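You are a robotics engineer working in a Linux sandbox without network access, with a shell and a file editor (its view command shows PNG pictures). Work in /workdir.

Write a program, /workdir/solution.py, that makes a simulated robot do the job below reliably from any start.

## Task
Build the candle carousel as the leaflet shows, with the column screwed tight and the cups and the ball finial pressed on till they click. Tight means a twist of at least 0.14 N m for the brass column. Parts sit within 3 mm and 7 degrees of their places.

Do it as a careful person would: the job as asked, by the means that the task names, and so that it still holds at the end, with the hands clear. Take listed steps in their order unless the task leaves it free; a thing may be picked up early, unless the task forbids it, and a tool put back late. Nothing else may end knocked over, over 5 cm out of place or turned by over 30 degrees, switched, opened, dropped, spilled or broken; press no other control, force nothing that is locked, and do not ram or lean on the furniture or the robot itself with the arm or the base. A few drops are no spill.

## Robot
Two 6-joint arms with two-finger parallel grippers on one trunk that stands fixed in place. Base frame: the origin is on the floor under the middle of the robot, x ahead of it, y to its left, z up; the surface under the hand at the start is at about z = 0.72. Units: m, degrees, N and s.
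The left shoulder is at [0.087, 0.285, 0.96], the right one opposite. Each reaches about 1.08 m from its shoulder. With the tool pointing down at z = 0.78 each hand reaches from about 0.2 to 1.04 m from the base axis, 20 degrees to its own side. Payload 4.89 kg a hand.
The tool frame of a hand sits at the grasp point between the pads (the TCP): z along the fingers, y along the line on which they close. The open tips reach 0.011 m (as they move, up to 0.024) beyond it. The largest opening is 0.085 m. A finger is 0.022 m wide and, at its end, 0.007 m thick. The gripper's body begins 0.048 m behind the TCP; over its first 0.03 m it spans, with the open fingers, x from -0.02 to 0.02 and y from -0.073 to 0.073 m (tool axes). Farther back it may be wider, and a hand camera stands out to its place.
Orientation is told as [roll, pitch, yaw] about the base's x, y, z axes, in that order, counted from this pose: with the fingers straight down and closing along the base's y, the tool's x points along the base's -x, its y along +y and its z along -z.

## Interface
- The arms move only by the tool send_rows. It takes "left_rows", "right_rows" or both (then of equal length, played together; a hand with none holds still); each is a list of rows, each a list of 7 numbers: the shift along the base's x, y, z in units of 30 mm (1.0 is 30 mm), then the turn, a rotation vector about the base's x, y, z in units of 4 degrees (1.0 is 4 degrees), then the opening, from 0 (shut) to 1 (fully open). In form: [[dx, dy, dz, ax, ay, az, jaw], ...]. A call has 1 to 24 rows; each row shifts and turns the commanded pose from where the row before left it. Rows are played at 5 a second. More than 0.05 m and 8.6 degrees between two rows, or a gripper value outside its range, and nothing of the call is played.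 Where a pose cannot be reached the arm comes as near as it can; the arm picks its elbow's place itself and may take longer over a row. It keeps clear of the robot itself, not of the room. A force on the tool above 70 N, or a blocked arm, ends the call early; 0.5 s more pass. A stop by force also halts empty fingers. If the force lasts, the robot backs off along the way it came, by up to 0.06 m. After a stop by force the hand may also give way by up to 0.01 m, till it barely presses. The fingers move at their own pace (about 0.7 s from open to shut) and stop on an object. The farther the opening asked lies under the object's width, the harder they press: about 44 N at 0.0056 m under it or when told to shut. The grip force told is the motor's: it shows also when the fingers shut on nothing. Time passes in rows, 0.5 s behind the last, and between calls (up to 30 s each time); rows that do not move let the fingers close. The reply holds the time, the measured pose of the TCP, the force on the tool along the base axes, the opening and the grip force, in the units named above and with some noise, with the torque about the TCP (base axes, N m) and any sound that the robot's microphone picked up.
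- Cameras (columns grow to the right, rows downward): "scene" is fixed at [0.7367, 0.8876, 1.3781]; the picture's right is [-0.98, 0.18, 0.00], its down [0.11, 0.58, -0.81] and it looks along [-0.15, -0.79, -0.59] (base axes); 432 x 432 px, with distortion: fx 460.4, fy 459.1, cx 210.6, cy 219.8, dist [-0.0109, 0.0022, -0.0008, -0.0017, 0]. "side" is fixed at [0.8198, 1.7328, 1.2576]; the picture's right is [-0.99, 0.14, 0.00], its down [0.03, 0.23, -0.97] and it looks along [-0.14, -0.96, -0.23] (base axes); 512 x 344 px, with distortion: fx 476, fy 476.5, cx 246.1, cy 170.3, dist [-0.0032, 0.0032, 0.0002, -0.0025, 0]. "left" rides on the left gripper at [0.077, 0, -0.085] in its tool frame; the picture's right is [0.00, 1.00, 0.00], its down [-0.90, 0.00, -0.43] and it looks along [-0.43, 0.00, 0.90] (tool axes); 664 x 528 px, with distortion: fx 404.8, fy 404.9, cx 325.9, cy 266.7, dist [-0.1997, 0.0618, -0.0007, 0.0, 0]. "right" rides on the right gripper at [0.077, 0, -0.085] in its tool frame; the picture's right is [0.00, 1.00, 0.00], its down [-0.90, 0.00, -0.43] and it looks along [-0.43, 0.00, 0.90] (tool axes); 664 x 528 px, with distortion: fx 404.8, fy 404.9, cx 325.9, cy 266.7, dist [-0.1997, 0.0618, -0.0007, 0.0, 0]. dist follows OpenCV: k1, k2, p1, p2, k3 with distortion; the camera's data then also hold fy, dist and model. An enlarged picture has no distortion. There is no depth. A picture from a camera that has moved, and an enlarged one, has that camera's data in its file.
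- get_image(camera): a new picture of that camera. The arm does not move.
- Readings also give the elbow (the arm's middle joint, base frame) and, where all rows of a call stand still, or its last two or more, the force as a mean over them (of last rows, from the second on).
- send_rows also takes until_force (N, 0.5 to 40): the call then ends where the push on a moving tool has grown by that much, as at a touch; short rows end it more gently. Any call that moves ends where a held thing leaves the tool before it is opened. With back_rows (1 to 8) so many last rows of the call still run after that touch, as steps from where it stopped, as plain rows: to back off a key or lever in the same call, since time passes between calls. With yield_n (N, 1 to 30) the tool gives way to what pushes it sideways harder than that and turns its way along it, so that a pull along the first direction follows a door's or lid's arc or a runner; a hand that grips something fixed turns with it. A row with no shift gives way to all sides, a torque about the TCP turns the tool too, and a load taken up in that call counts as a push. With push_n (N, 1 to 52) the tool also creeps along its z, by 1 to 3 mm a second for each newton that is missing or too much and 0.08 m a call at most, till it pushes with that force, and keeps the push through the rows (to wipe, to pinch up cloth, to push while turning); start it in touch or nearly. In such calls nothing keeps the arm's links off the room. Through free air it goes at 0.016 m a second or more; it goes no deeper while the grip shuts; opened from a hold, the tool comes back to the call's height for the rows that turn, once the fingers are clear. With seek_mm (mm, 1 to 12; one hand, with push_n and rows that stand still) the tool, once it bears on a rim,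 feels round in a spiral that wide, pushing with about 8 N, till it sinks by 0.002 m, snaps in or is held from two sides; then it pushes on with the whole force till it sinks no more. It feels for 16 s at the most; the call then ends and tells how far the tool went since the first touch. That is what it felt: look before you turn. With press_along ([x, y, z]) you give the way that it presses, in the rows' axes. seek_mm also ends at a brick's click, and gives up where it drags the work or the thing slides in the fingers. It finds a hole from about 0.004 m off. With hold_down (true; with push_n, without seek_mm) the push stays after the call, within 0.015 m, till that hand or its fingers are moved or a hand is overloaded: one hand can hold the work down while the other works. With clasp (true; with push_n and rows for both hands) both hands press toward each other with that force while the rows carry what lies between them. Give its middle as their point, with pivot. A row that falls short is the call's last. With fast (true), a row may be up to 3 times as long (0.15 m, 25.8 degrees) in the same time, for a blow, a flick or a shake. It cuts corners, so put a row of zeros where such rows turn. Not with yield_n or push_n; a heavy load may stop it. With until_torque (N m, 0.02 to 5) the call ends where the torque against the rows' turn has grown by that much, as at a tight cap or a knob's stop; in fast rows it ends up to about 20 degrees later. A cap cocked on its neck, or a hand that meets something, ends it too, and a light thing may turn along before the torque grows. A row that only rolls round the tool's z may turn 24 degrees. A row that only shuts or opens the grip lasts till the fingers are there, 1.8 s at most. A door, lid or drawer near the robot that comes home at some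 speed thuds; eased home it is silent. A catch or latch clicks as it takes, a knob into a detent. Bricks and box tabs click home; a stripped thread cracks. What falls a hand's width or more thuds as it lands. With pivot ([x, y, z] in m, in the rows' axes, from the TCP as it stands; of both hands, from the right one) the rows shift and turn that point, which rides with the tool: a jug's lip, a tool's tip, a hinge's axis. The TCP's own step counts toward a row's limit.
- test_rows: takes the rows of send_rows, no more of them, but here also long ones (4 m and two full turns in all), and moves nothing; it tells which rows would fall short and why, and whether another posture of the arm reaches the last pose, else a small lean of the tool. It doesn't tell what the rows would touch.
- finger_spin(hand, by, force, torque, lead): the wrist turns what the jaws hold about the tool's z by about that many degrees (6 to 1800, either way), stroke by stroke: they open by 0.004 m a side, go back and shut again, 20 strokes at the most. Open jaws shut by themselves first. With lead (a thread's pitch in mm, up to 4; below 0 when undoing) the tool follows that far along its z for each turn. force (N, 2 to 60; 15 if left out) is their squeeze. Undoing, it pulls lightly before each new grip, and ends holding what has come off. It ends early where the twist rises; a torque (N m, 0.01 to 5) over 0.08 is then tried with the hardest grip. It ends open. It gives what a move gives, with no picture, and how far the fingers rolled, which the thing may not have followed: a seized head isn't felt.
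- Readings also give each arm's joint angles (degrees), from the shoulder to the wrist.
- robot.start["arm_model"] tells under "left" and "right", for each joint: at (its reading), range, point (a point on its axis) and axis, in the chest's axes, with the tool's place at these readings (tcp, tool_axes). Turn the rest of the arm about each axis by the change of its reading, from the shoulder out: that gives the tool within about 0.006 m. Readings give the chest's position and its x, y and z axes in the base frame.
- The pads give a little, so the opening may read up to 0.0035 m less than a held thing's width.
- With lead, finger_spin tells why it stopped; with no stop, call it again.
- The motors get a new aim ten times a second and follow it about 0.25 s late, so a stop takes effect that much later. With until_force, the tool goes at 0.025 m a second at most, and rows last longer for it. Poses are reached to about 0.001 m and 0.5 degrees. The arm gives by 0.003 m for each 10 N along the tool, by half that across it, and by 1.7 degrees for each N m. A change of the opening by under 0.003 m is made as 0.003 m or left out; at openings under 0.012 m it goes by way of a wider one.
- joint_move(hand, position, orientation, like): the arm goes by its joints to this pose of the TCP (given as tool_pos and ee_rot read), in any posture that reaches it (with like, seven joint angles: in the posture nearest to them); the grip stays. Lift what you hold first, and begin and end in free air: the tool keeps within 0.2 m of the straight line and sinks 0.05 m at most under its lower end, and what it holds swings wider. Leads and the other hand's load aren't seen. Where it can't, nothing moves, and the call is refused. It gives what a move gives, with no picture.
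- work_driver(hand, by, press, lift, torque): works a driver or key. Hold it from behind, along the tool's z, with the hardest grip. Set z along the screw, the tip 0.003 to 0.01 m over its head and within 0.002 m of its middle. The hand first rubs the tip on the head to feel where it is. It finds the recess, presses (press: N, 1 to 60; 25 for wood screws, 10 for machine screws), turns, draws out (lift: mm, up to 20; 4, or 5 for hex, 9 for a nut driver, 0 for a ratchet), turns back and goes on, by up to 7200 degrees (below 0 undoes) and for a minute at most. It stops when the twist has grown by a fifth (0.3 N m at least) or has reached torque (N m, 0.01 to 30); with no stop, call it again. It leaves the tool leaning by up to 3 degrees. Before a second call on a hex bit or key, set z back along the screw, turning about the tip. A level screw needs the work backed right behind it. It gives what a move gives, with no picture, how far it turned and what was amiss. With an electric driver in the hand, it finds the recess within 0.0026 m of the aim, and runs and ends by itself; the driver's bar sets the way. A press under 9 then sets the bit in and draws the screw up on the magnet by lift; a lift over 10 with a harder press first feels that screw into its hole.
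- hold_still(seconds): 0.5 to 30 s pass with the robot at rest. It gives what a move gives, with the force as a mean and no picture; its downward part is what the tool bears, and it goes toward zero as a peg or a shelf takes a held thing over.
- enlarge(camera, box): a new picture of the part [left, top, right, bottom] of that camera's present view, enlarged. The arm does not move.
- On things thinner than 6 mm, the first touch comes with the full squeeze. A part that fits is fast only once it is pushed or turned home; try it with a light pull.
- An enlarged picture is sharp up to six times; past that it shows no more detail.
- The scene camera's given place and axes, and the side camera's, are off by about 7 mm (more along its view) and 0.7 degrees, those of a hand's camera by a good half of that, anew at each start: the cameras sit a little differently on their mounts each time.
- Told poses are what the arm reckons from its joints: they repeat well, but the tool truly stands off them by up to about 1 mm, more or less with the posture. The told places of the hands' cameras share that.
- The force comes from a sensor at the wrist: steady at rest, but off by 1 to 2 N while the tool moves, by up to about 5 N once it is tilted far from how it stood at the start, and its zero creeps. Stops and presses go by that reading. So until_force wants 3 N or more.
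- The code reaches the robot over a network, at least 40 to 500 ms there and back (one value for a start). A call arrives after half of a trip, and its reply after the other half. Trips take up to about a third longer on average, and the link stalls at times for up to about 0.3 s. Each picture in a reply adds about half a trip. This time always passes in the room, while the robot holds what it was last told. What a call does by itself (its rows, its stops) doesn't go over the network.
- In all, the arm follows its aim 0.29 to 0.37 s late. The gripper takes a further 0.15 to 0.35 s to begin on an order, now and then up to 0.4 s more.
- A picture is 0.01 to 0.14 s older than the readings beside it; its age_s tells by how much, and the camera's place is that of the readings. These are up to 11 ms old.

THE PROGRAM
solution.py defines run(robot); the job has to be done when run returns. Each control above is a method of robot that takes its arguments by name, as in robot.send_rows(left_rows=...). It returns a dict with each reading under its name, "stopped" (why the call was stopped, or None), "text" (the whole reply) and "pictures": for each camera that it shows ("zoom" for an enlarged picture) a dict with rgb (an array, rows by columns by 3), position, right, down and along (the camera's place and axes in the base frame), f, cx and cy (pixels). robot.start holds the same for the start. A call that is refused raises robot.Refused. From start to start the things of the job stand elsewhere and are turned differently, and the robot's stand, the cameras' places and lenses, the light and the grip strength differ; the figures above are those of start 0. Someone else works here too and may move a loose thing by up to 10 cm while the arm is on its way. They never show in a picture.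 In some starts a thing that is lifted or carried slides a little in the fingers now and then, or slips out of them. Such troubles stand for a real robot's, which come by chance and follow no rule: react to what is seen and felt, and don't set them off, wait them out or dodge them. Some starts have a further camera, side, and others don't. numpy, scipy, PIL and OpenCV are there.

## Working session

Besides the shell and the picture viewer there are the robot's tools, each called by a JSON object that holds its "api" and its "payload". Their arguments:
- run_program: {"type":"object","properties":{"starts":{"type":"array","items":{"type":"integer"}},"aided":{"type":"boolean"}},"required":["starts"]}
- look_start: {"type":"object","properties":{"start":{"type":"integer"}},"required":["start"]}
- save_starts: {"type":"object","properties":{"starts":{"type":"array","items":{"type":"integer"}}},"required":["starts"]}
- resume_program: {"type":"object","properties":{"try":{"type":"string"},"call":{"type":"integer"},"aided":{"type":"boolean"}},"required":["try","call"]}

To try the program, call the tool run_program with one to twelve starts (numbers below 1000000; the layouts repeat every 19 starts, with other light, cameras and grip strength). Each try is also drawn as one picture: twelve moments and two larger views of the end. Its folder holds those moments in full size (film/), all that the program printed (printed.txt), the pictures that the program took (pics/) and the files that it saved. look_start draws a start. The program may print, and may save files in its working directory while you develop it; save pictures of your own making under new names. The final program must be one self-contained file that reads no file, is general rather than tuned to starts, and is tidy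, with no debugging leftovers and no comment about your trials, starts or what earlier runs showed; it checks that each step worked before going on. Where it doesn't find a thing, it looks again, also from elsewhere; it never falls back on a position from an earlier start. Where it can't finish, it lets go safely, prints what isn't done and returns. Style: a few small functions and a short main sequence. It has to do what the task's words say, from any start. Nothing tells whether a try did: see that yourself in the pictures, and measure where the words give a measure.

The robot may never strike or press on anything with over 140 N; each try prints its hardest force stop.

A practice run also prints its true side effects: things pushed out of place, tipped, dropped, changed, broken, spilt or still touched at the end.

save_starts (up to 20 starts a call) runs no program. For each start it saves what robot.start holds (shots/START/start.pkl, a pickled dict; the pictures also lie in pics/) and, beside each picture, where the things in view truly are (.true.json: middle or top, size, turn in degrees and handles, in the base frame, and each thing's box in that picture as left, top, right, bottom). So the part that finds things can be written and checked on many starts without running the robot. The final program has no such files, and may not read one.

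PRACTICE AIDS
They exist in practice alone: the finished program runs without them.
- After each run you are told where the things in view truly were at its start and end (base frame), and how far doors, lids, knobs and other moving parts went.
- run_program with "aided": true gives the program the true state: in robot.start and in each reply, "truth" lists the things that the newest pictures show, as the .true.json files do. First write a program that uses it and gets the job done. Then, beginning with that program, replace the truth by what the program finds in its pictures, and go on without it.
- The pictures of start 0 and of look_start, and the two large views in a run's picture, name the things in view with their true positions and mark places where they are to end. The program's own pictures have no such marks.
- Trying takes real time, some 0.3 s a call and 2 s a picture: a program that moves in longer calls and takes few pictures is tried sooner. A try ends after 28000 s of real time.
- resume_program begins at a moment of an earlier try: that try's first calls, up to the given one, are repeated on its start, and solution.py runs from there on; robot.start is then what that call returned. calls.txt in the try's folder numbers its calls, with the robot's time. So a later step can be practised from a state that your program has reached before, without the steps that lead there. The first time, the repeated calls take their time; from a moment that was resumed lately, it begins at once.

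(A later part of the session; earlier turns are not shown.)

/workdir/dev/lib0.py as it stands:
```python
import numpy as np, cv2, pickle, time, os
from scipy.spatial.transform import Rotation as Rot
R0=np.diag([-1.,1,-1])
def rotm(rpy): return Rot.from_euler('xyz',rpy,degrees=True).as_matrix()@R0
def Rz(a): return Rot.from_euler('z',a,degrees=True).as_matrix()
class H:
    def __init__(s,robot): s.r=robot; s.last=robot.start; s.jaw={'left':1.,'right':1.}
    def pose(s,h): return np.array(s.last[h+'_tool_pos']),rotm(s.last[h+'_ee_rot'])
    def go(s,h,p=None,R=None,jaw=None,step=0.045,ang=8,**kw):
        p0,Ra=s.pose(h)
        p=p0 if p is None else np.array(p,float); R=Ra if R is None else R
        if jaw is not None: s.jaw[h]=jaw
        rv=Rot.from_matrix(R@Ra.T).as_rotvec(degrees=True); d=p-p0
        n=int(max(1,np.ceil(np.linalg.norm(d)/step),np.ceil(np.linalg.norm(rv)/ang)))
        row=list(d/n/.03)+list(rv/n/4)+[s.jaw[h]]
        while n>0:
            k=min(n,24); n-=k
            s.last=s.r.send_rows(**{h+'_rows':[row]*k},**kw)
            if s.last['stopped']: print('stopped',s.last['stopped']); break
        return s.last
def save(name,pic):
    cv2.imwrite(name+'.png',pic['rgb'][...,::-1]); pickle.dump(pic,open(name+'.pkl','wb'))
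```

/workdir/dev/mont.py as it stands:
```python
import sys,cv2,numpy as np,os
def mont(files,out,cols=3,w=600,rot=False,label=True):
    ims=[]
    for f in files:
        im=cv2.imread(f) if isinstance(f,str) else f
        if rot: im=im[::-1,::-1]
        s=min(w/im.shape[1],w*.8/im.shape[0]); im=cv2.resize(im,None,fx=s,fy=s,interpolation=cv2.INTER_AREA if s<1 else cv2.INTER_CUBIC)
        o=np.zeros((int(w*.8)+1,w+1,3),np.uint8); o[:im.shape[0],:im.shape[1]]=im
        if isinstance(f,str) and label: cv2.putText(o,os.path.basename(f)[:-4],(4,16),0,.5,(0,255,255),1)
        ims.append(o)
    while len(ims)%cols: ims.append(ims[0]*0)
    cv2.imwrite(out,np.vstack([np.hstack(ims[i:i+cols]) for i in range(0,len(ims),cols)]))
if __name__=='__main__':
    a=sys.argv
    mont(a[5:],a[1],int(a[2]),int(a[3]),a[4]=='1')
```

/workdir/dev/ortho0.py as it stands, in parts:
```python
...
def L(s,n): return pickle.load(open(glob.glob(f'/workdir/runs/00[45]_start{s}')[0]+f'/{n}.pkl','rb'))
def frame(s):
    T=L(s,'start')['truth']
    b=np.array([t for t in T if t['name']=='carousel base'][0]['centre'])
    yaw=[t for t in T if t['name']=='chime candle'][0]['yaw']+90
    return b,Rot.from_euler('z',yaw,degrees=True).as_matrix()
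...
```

View /workdir/v/or0.jpg

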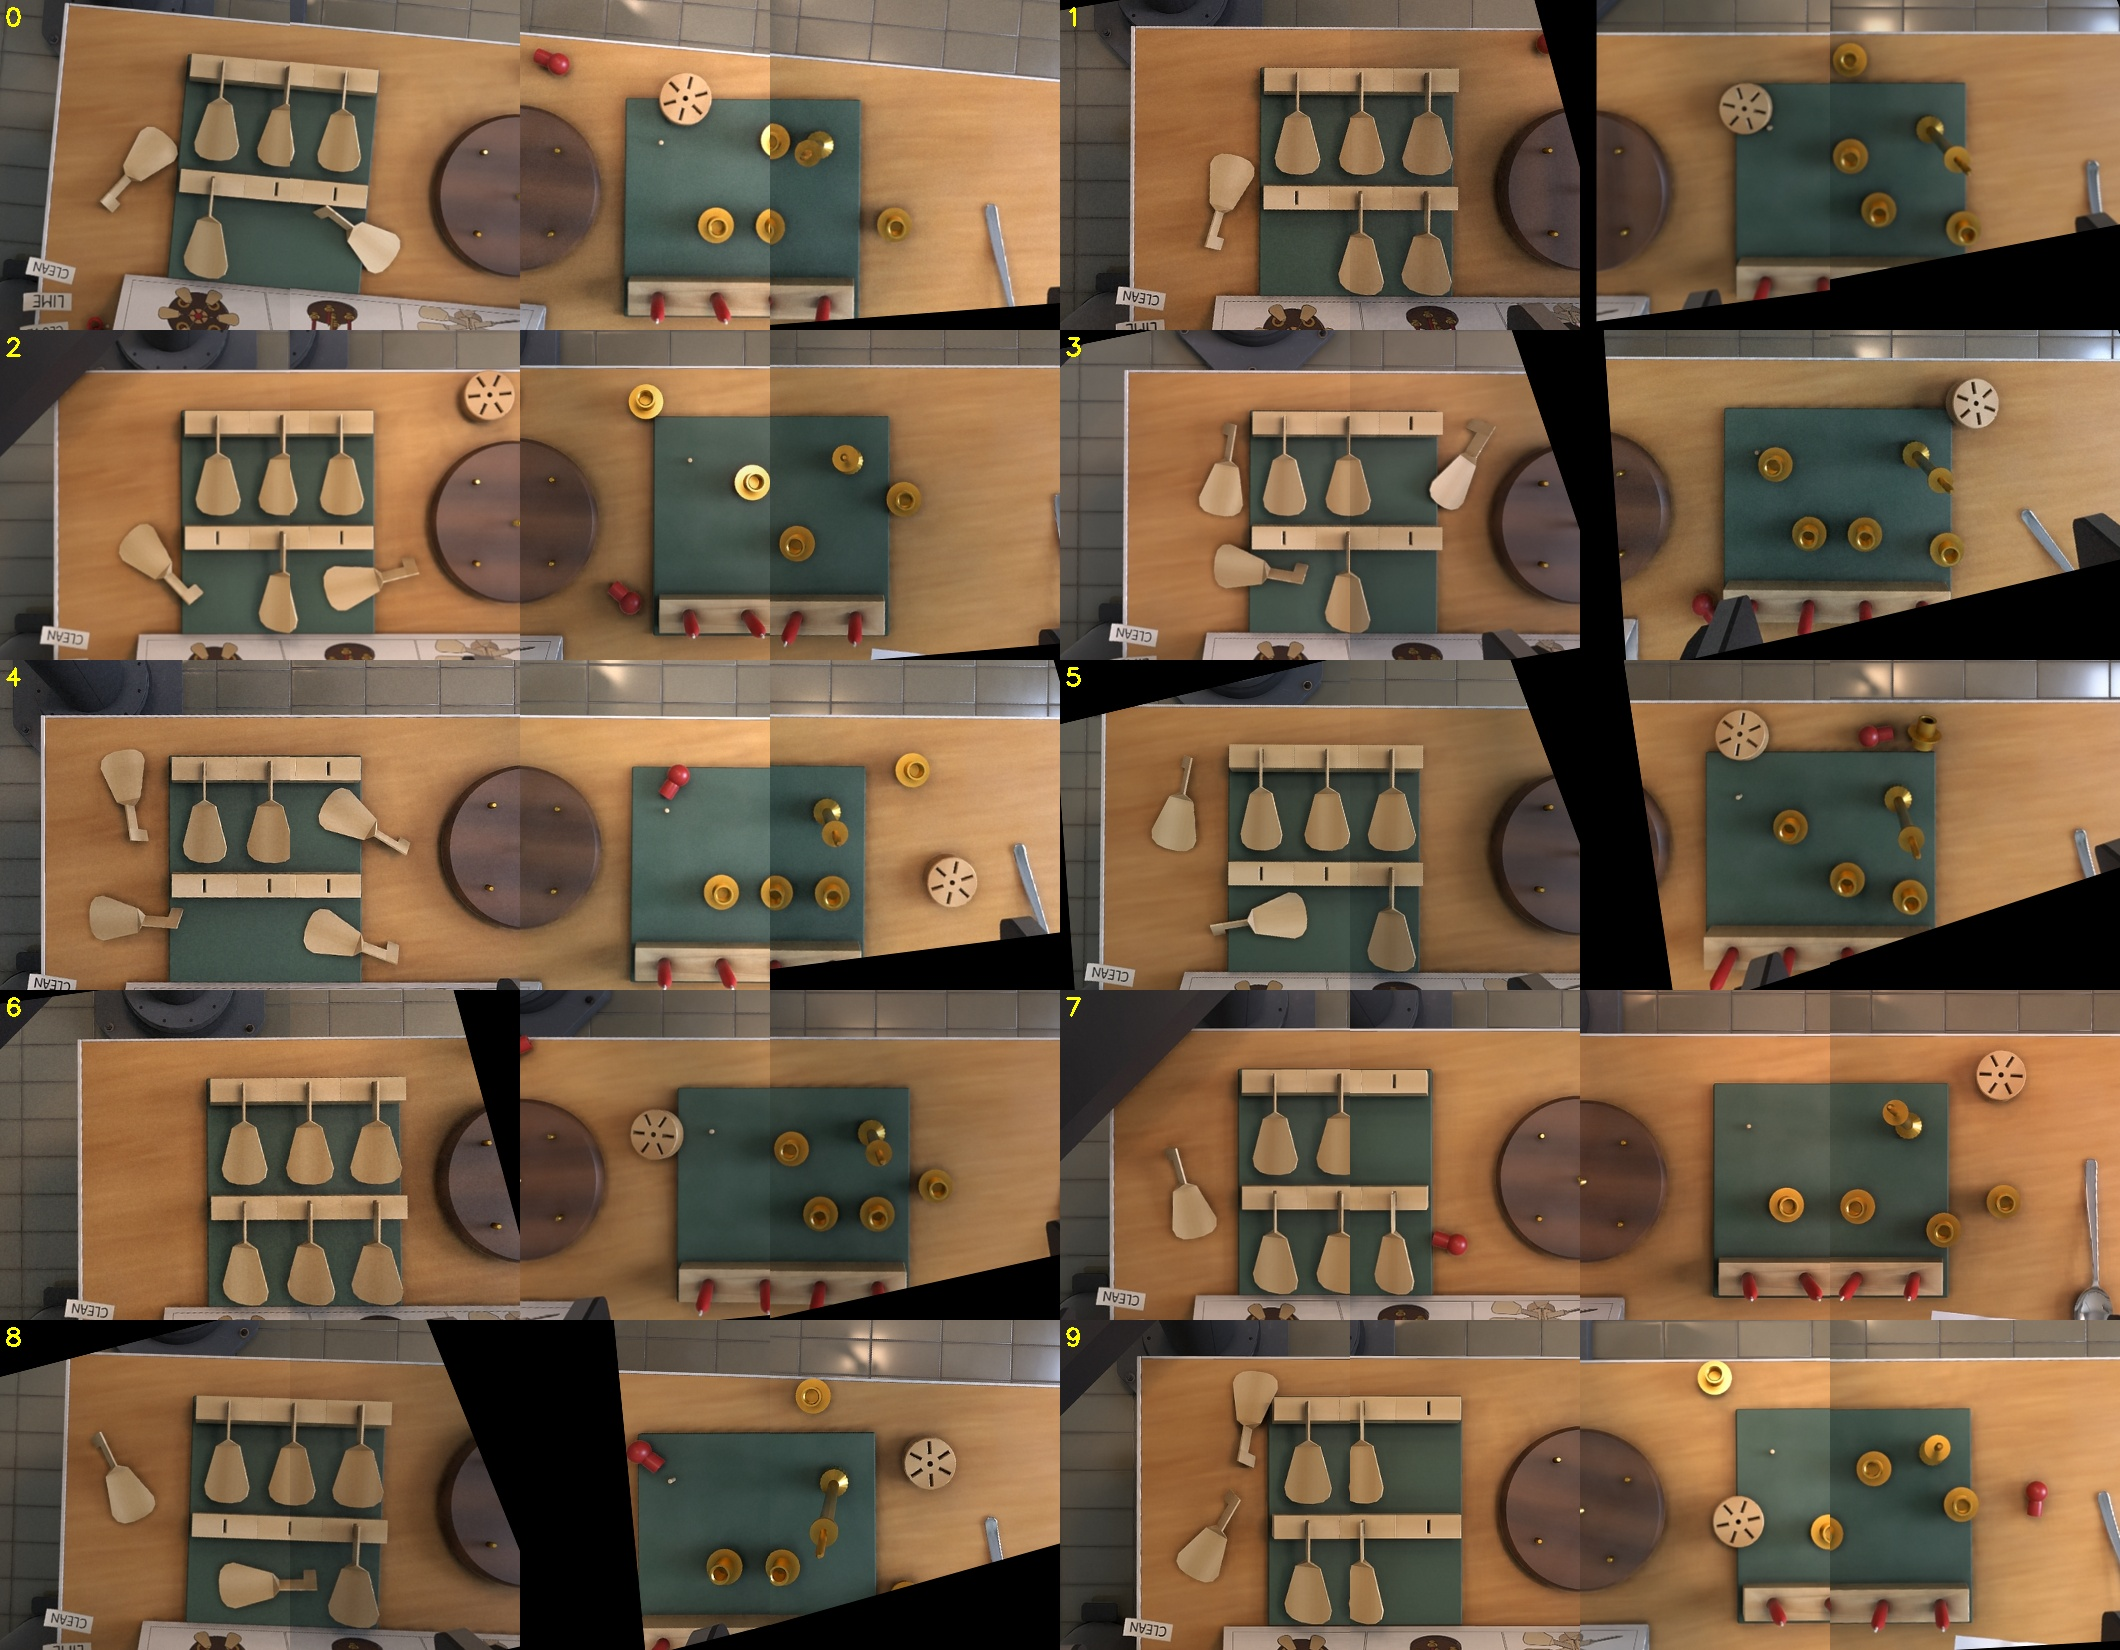

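View /workdir/v/or1.jpg

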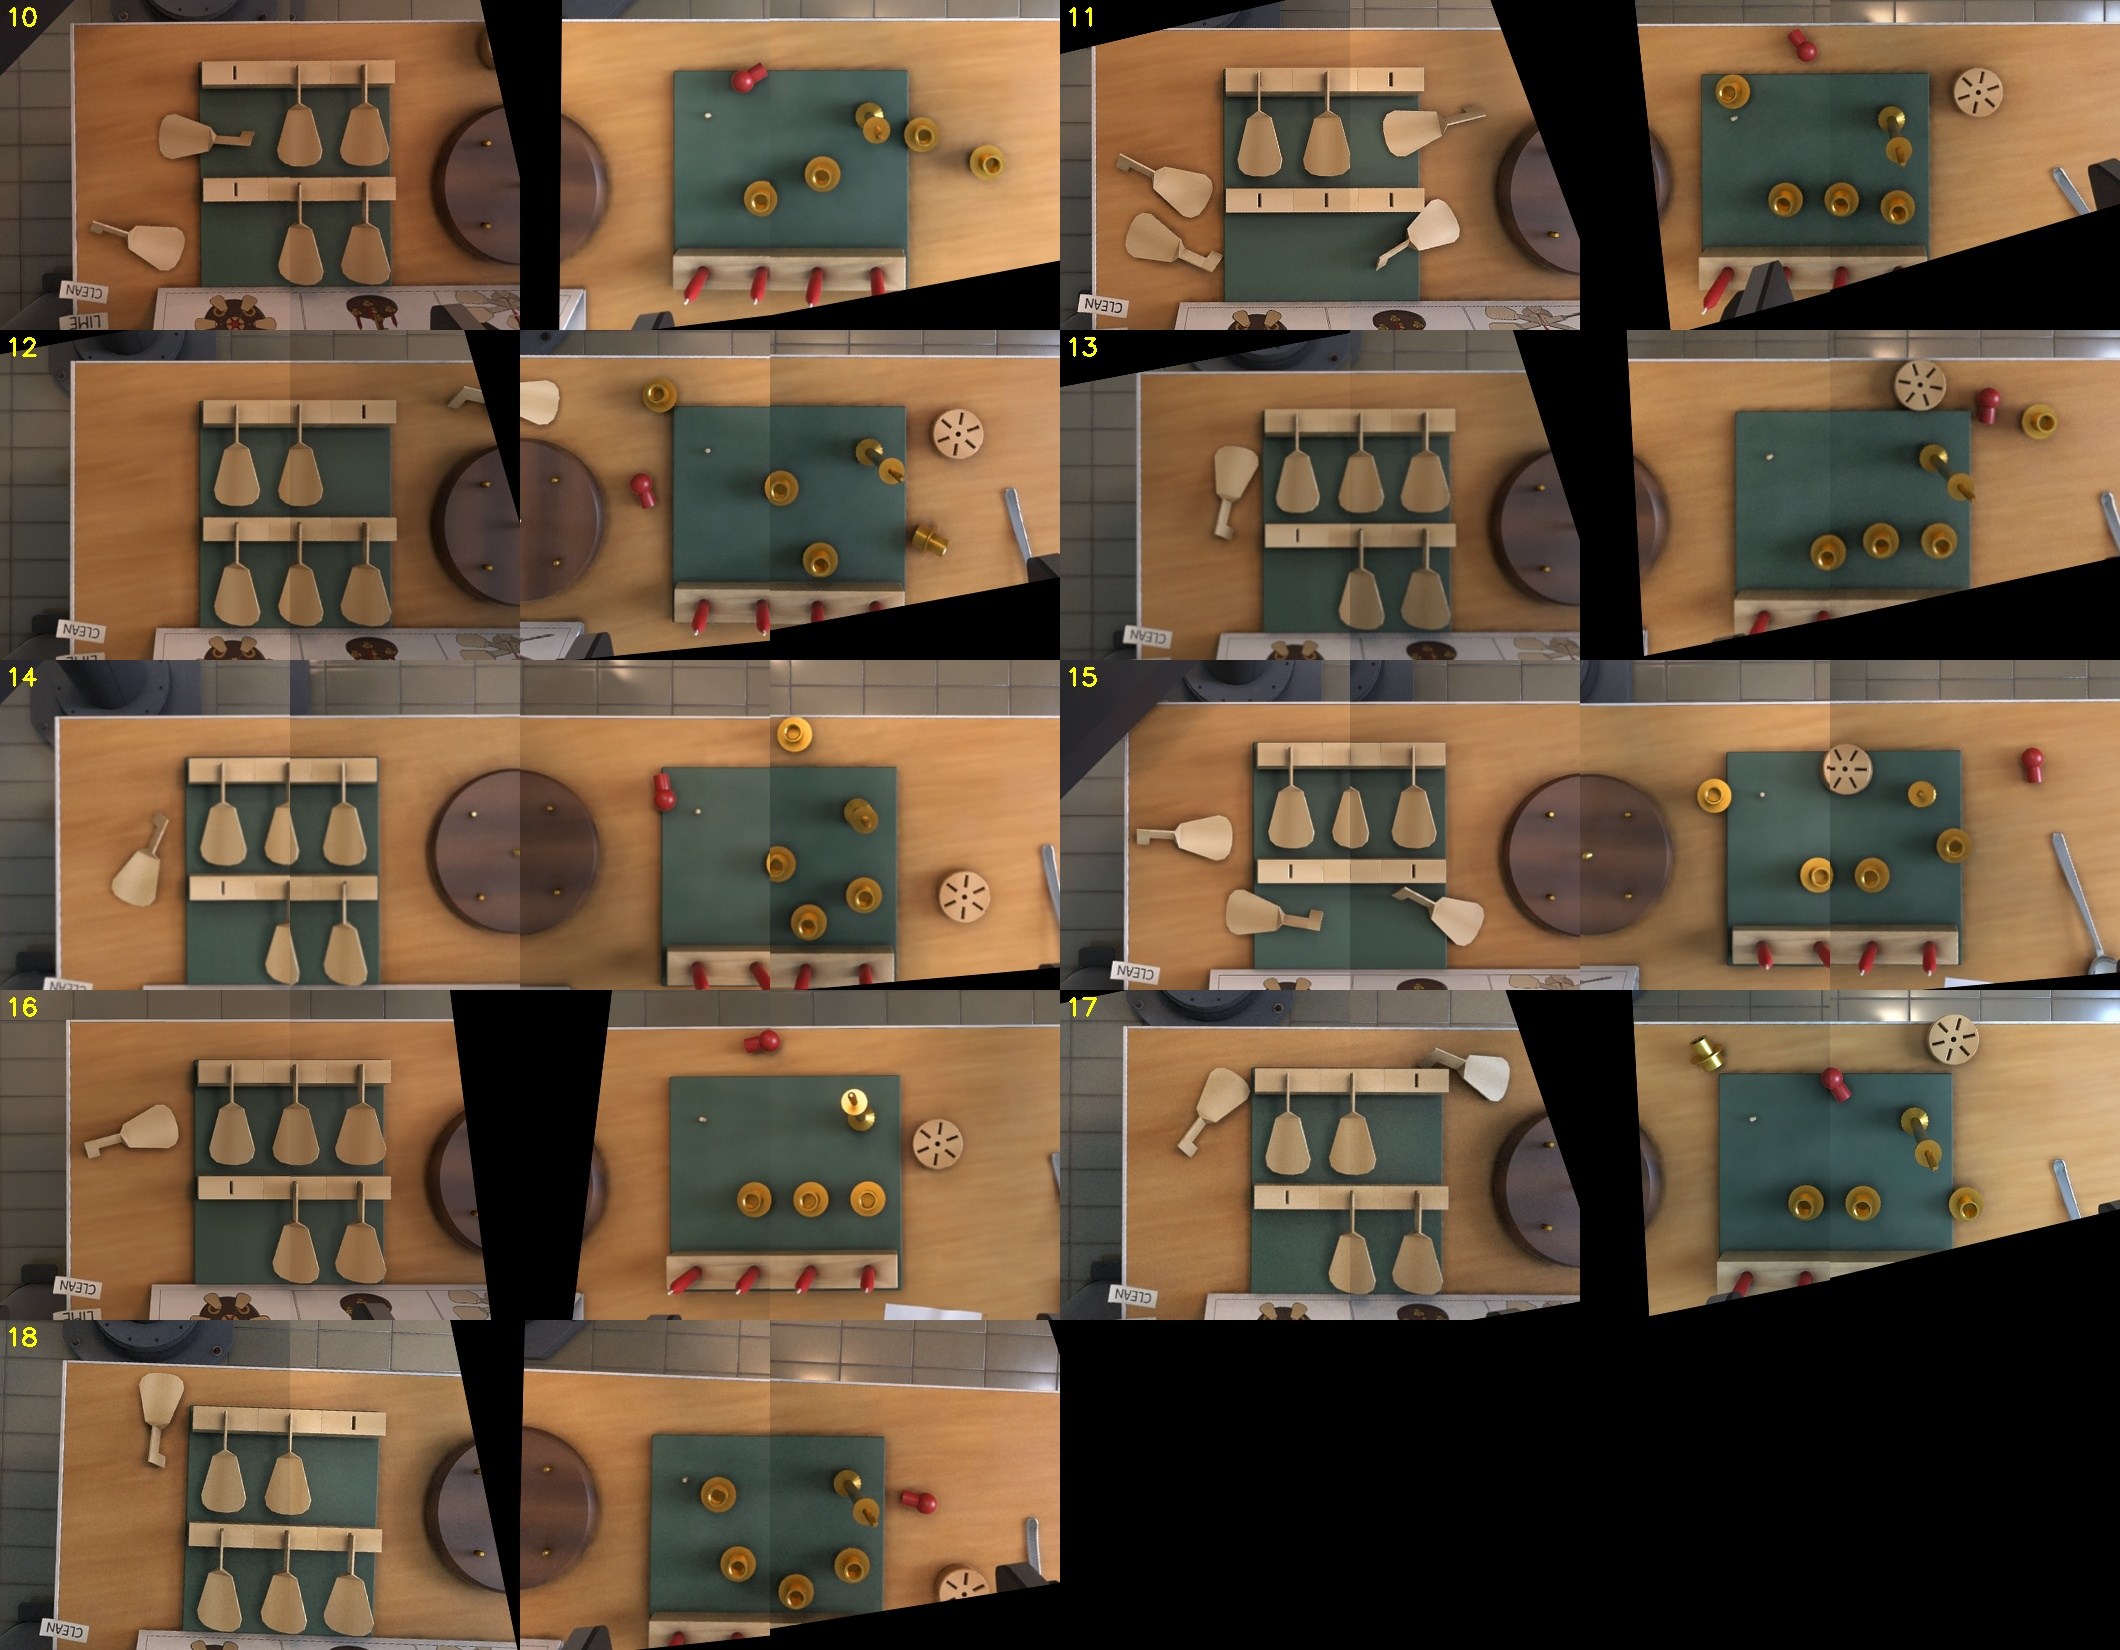

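```bash
cd /workdir
cat > dev/k0.py <<'E'
import sys; sys.path.insert(0,'dev')
from ortho0 import *
from lib0 import *
np.set_printoptions(precision=4,suppress=True,linewidth=170)
def viewpose(X,yaw,pitch,dist,up=10):
    R=Rz(yaw)@Rot.from_euler('y',pitch,degrees=True).as_matrix()@R0
    a=np.radians(25.5-up)
    al=R@np.array([-np.sin(a),0,np.cos(a)]); c=np.array(X)-al*dist
    return c-R@np.array([.077,0,-.085]),R
for s in (1,3,11,16):
    b,F=frame(s); yaw=np.degrees(np.arctan2(F[1,0],F[0,0]))
    for n,u,h in (('s1',-.12,'right'),('s2',.14,'left'),('s3',.36,'left')):
        r=L(s,n)['reading']; t=viewpose(b+F@[-.02,u,0],yaw,15,.42)
        print(s,n,t[0],r[h+'_tool_pos'],r[h+'_ee_rot'],r[h+'_joint angles'])
# model constants
def fk(q,side,P):
    pan,up,fore,off,w1,tool=P
    sg=1 if side=='right' else -1
    q=np.radians(q); phi=sg*q[0]
    a=np.array([np.cos(phi),np.sin(phi),0]); n=np.array([-np.sin(phi),np.cos(phi),0]); z=np.array([0,0,1.])
    d=lambda t:a*np.sin(t)+z*np.cos(t)
    th=q[1]+q[3]-q[4]
    b=d(th+np.pi/2)
    W=np.array([.06,-sg*.42,.96])+up*d(q[1])+fore*d(q[1]+q[3])+sg*off*n+w1*b
    zt=-d(th)*np.sin(q[5])+sg*n*np.cos(q[5])*pan
    return W+tool*zt,zt,b
from scipy.optimize import least_squares
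D=[]
for s in range(19):
    for n in ('s0','s1','s2','s3','c_left0','c_left1','c_left2','c_right0','c_right1','c_right2'):
        r=L(s,n)['reading']; h=list(r)[0].split('_')[0]; p=L(s,n)
        D.append((h,r[h+'_joint angles'],np.array(r[h+'_tool_pos']),rotm(r[h+'_ee_rot']),p))
for pan in (1,-1):
    f=lambda P:np.concatenate([fk(q,h,[pan,*P])[0]-p for h,q,p,R,_ in D])
    o=least_squares(f,[.425,.392,.127,.1,.242]); print(pan,o.x,np.abs(o.fun).max(),o.fun.std())
for h,q,p,R,_ in D[:10]:
    _,zt,b=fk(q,h,[1,.425,.392,.127,.1,.242]); print(h,q[-1],np.degrees(np.arctan2(b@R[:,1],-b@R[:,0])).round(1))
for s in range(0,19,3):
  for h in ('left','right'):
    M=[]
    for hh,q,p,R,pic in D[s*10:s*10+10]:
        if hh==h: M.append(np.r_[R.T@(pic['position']-p),R.T@pic['along'],R.T@pic['right']])
    st=L(s,'start')['pictures'][h]
    print(s,h,np.mean(M,0),np.std(M,0).max().round(4),st['f'],st['cx'],st['cy'],st['dist'][:2])
E
python3 dev/k0.py
```

```text
1 s1 [ 0.6454 -0.0522  1.055 ] [0.541, -0.1562, 1.0493] [0.9, 12.7, -37.7] [10.0, 9.5, 0.0, 92.3, 93.8, 80.0, 47.1]
1 s2 [0.8293 0.1317 1.055 ] [0.857, 0.2686, 1.0435] [1.4, 11.6, -36.4] [3.5, 63.4, 0.0, 4.9, 59.1, 97.4, -32.4]
1 s3 [0.9849 0.2873 1.055 ] [0.869, 0.3138, 1.0408] [1.2, 10.9, -33.3] [0.1, 63.8, 0.0, 4.3, 59.7, 97.0, -32.8]
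3 s1 [ 0.5784 -0.2532  1.055 ] [0.4632, -0.3621, 1.0475] [0.9, 11.7, -34.7] [-14.2, -8.3, 0.0, 109.7, 90.8, 85.1, 20.2]
3 s2 [ 0.7623 -0.0693  1.055 ] [0.7958, 0.095, 1.0567] [1.2, 10.2, -31.8] [15.4, 62.7, 0.0, 3.8, 57.0, 94.0, -16.1]
3 s3 [0.9179 0.0863 1.055 ] [0.7992, 0.1054, 1.0579] [1.2, 10.3, -30.8] [14.7, 62.1, 0.0, 4.8, 57.4, 94.0, -15.9]
11 s1 [ 0.6354 -0.1372  1.055 ] [0.5296, -0.27, 1.0445] [1.2, 11.4, -33.4] [-1.7, 2.9, 0.0, 99.9, 93.8, 83.0, 31.3]
11 s2 [0.8193 0.0467 1.055 ] [0.8603, 0.2289, 1.0308] [1.4, 9.3, -29.1] [5.5, 64.5, 0.0, 4.4, 60.9, 95.0, -23.3]
11 s3 [0.9749 0.2023 1.055 ] [0.8669, 0.2489, 1.0286] [1.4, 9.2, -27.6] [4.1, 66.3, 0.0, 1.2, 59.6, 95.0, -23.3]
16 s1 [ 0.8437 -0.131   1.055 ] [0.839, -0.3259, 1.0535] [0.1, 14.5, 0.1] [-2.8, 63.9, 0.0, 1.2, 50.6, 90.6, -2.7]
16 s2 [0.8437 0.129  1.055 ] [0.8388, 0.3151, 1.0524] [0.0, 14.3, 0.0] [-2.0, 64.0, 0.0, 1.1, 50.8, 90.5, -2.0]
16 s3 [0.8437 0.349  1.055 ] [0.8407, 0.3483, 1.0539] [0.0, 14.4, -0.1] [-4.2, 62.9, 0.0, 3.0, 51.6, 91.1, -4.2]
1 [0.425  0.3921 0.134  0.0999 0.242 ] 0.001105687541381073 0.00035841618690100776
-1 [0.3682 0.3807 0.1527 0.1362 0.1856] 0.10157162576235651 0.04188733270440196
right 43.7 43.7
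right 54.1 54.1
left -27.1 27.1
left -35.4 35.4
left -17.3 17.3
left -79.3 79.3
left 33.3 -33.3
right 61.3 61.3
right 126.8 126.8
right 22.2 22.2
0 left [ 0.0773 -0.0002 -0.0829 -0.4297 -0.0012  0.903  -0.0006  1.      0.0011] 0.001 404.8 325.9 266.7 [-0.1997  0.0618]
0 right [ 0.0768 -0.0018 -0.0838 -0.4297  0.0001  0.903  -0.      1.     -0.0001] 0.002 404.8 325.9 266.7 [-0.1997  0.0618]
3 left [ 0.0775 -0.0002 -0.083  -0.4306 -0.0012  0.9025 -0.0002  1.      0.0012] 0.0014 404.8 325.9 266.7 [-0.1997  0.0618]
3 right [ 0.0771 -0.0019 -0.0836 -0.4309  0.0002  0.9024 -0.0004  1.     -0.0004] 0.0012 404.8 325.9 266.7 [-0.1997  0.0618]
6 left [ 0.0774 -0.0001 -0.0828 -0.4321  0.0006  0.9018  0.0004  1.     -0.0005] 0.0011 404.8 325.9 266.7 [-0.1997  0.0618]
6 right [ 0.0771 -0.0018 -0.0839 -0.4319  0.0006  0.9019  0.0005  1.     -0.0005] 0.0011 404.8 325.9 266.7 [-0.1997  0.0618]
9 left [ 0.0774 -0.0001 -0.083  -0.4293 -0.0001  0.9032  0.0012  1.      0.0007] 0.0015 404.8 325.9 266.7 [-0.1997  0.0618]
9 right [ 0.0771 -0.0021 -0.0838 -0.4296  0.0009  0.903   0.0009  1.     -0.0005] 0.001 404.8 325.9 266.7 [-0.1997  0.0618]
12 left [ 0.0775 -0.0002 -0.083  -0.4301 -0.0004  0.9028  0.0004  1.      0.0006] 0.0009 404.8 325.9 266.7 [-0.1997  0.0618]
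12 right [ 0.0768 -0.002  -0.0837 -0.43   -0.      0.9028  0.0001  1.      0.0001] 0.0011 404.8 325.9 266.7 [-0.1997  0.0618]
15 left [ 0.0774  0.0001 -0.083  -0.4305 -0.0001  0.9026  0.001   1.      0.0006] 0.0012 404.8 325.9 266.7 [-0.1997  0.0618]
15 right [ 0.0769 -0.0019 -0.0837 -0.4302  0.0003  0.9027  0.0006  1.     -0.0001] 0.002 404.8 325.9 266.7 [-0.1997  0.0618]
18 left [ 0.0772 -0.0001 -0.083  -0.4292 -0.0007  0.9032 -0.0004  1.      0.0005] 0.0013 404.8 325.9 266.7 [-0.1997  0.0618]
18 right [ 0.0766 -0.0019 -0.0837 -0.4289 -0.0004  0.9033 -0.0007  1.      0.0001] 0.0011 404.8 325.9 266.7 [-0.1997  0.0618]
```

```bash
cd /workdir
mkdir -p src; cat > src/a_geometry.py <<'E'
"""Builds the candle carousel: column, cups, candles, hub, vanes and finial, in the leaflet's order.

Every part is found by fitting its known shape to the edges in the hand cameras' pictures. Grips and
ways are planned against a model of the arms and the bench. Units are metres, degrees and newtons.
"""
import itertools

import cv2
import numpy as np
from numpy.linalg import inv, norm
from scipy.spatial import ConvexHull
from scipy.spatial.transform import Rotation

MM = 0.001
X, Y, Z = np.eye(3)
HANDS = ("left", "right")


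class Trouble(Exception):
    """A step did not work out."""


# ---------------------------------------------------------------- poses (4 x 4 matrices)

def pose(place=(0, 0, 0), axes=np.eye(3)):
    out = np.eye(4)
    out[:3, :3], out[:3, 3] = axes, place
    return out


def turn(axis, degrees):
    return pose(axes=cv2.Rodrigues(np.radians(degrees) * np.asarray(axis, float))[0])


def moved(frame, points):
    return np.asarray(points) @ frame[:3, :3].T + frame[:3, 3]


def unit(vector):
    return vector / np.maximum(norm(vector, axis=-1, keepdims=True), 1e-12)


def angle(a, b):
    return np.degrees(np.arccos(np.clip(unit(a) @ unit(b), -1, 1)))


def heading(vector):
    return np.degrees(np.arctan2(vector[1], vector[0]))


def step_between(a, b):
    """The shift and the rotation vector (radians) that lead from pose a to pose b."""
    return np.r_[b[:3, 3] - a[:3, 3], Rotation.from_matrix(b[:3, :3] @ a[:3, :3].T).as_rotvec()]


def stepped(frame, step):
    return pose(frame[:3, 3] + step[:3], cv2.Rodrigues(np.asarray(step[3:], float))[0] @ frame[:3, :3])


def grid(*axes):
    return np.stack(np.meshgrid(*axes, indexing="ij"), -1).reshape(-1, len(axes))


# ---------------------------------------------------------------- shapes

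def turned(profile, sides=36, at=(0, 0, 0)):
    """The mesh of a solid of revolution; the profile lists (radius, height) in mm from below."""
    around = np.arange(sides) * 2 * np.pi / sides
    points = [(r * np.cos(a), r * np.sin(a), z) for r, z in profile for a in around]
    faces = []
    for ring, k in itertools.product(range(len(profile) - 1), range(sides)):
        a, b = ring * sides + k, ring * sides + (k + 1) % sides
        faces += [(a, b, b + sides)] * (profile[ring][0] > 0)
        faces += [(a, b + sides, a + sides)] * (profile[ring + 1][0] > 0)
    return (np.array(points) + at) * MM, np.array(faces)


def convex(corners):
    """The mesh of the convex solid with these corners (mm)."""
    points = np.array(corners, float) * MM
    hull = ConvexHull(points)
    a, b, c = points[hull.simplices].transpose(1, 0, 2)
    outward = (np.cross(b - a, c - a) * hull.equations[:, :3]).sum(1) > 0
    return points, np.where(outward[:, None], hull.simplices, hull.simplices[:, ::-1])


class Shape:
    """A mesh that tells which of its edges a camera sees. Marks are further lines on its faces."""

    def __init__(self, meshes, marks=()):
        firsts = np.cumsum([0] + [len(points) for points, _ in meshes])
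        self.points = np.vstack([points for points, _ in meshes])
        self.faces = np.vstack([faces + first for (_, faces), first in zip(meshes, firsts)])
        a, b, c = self.points[self.faces].transpose(1, 0, 2)
        self.normals = unit(np.cross(b - a, c - a) / MM ** 2)
        self.levels = (self.normals * a).sum(1)
        owner = {(f[k], f[(k + 1) % 3]): n for n, f in enumerate(self.faces.tolist()) for k in range(3)}
        edges = np.array([(*e, n, owner[e[::-1]]) for e, n in owner.items() if e[0] < e[1] and e[::-1] in owner])
        bend = (self.normals[edges[:, 2]] * self.normals[edges[:, 3]]).sum(1)
        edges, bend = edges[bend < 0.9999], bend[bend < 0.9999]
        self.ends, self.sides, self.sharp = self.points[edges[:, :2]], edges[:, 2:], bend < 0.87
        self.marks = np.reshape(marks, (-1, 2, 3)) * MM
        self.middle = (self.points.min(0) + self.points.max(0)) / 2
        self.radius = norm(self.points - self.middle, axis=1).max()

    def hides(self, eye, points):
        """Which of the points lie behind the shape, seen from the eye."""
        front = self.normals @ eye > self.levels
        a, b, c = (self.points[self.faces[front]] - eye).transpose(1, 0, 2)
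        rays = points - eye
        hit = (points @ self.normals[front].T < self.levels[front] - 0.02 * MM)
        for first, second in ((a, b), (b, c), (c, a)):
            hit &= rays @ np.cross(first, second).T <= 0
        return hit.any(1)

    def edges(self, eye, spacing):
        """Points on the visible edges, the edges' directions, and whether each is an outline."""
        facing = (self.normals @ eye > self.levels)[self.sides]
        outline = facing[:, 0] != facing[:, 1]
        shown = outline | (self.sharp & facing[:, 0])
        ends = np.where(facing[shown, :1, None], self.ends[shown], self.ends[shown, ::-1])
        ends = np.vstack([ends, self.marks])
        outline = np.r_[outline[shown], np.zeros(len(self.marks), bool)]
        along = ends[:, 1] - ends[:, 0]
        seen_length = norm(np.cross(along, unit(ends[:, 0] - eye)), axis=1)
        reach = np.cumsum(seen_length)
        at = np.arange(spacing / 2, reach[-1], spacing)
        index = np.searchsorted(reach, at)
        points = ends[index, 1] - along[index] * ((reach[index] - at) / seen_length[index])[:, None]
        free = ~self.hides(eye, points)
        return points[free], unit(along[index][free]), outline[index][free]
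E
cat > dev/look0.py <<'E'
import sys; sys.path.insert(0,'dev')
from ortho0 import *
from mont import mont
ims=[L(s,n)['rgb'][...,::-1].copy() for s,n in ((0,'c_left0'),(0,'c_left1'),(0,'c_left2'),(1,'c_left2'),(14,'c_right2'),(0,'f_left'))]
mont(ims,'v/a.jpg',3,600)
E
python3 dev/look0.py
```

```text
(no output)
```

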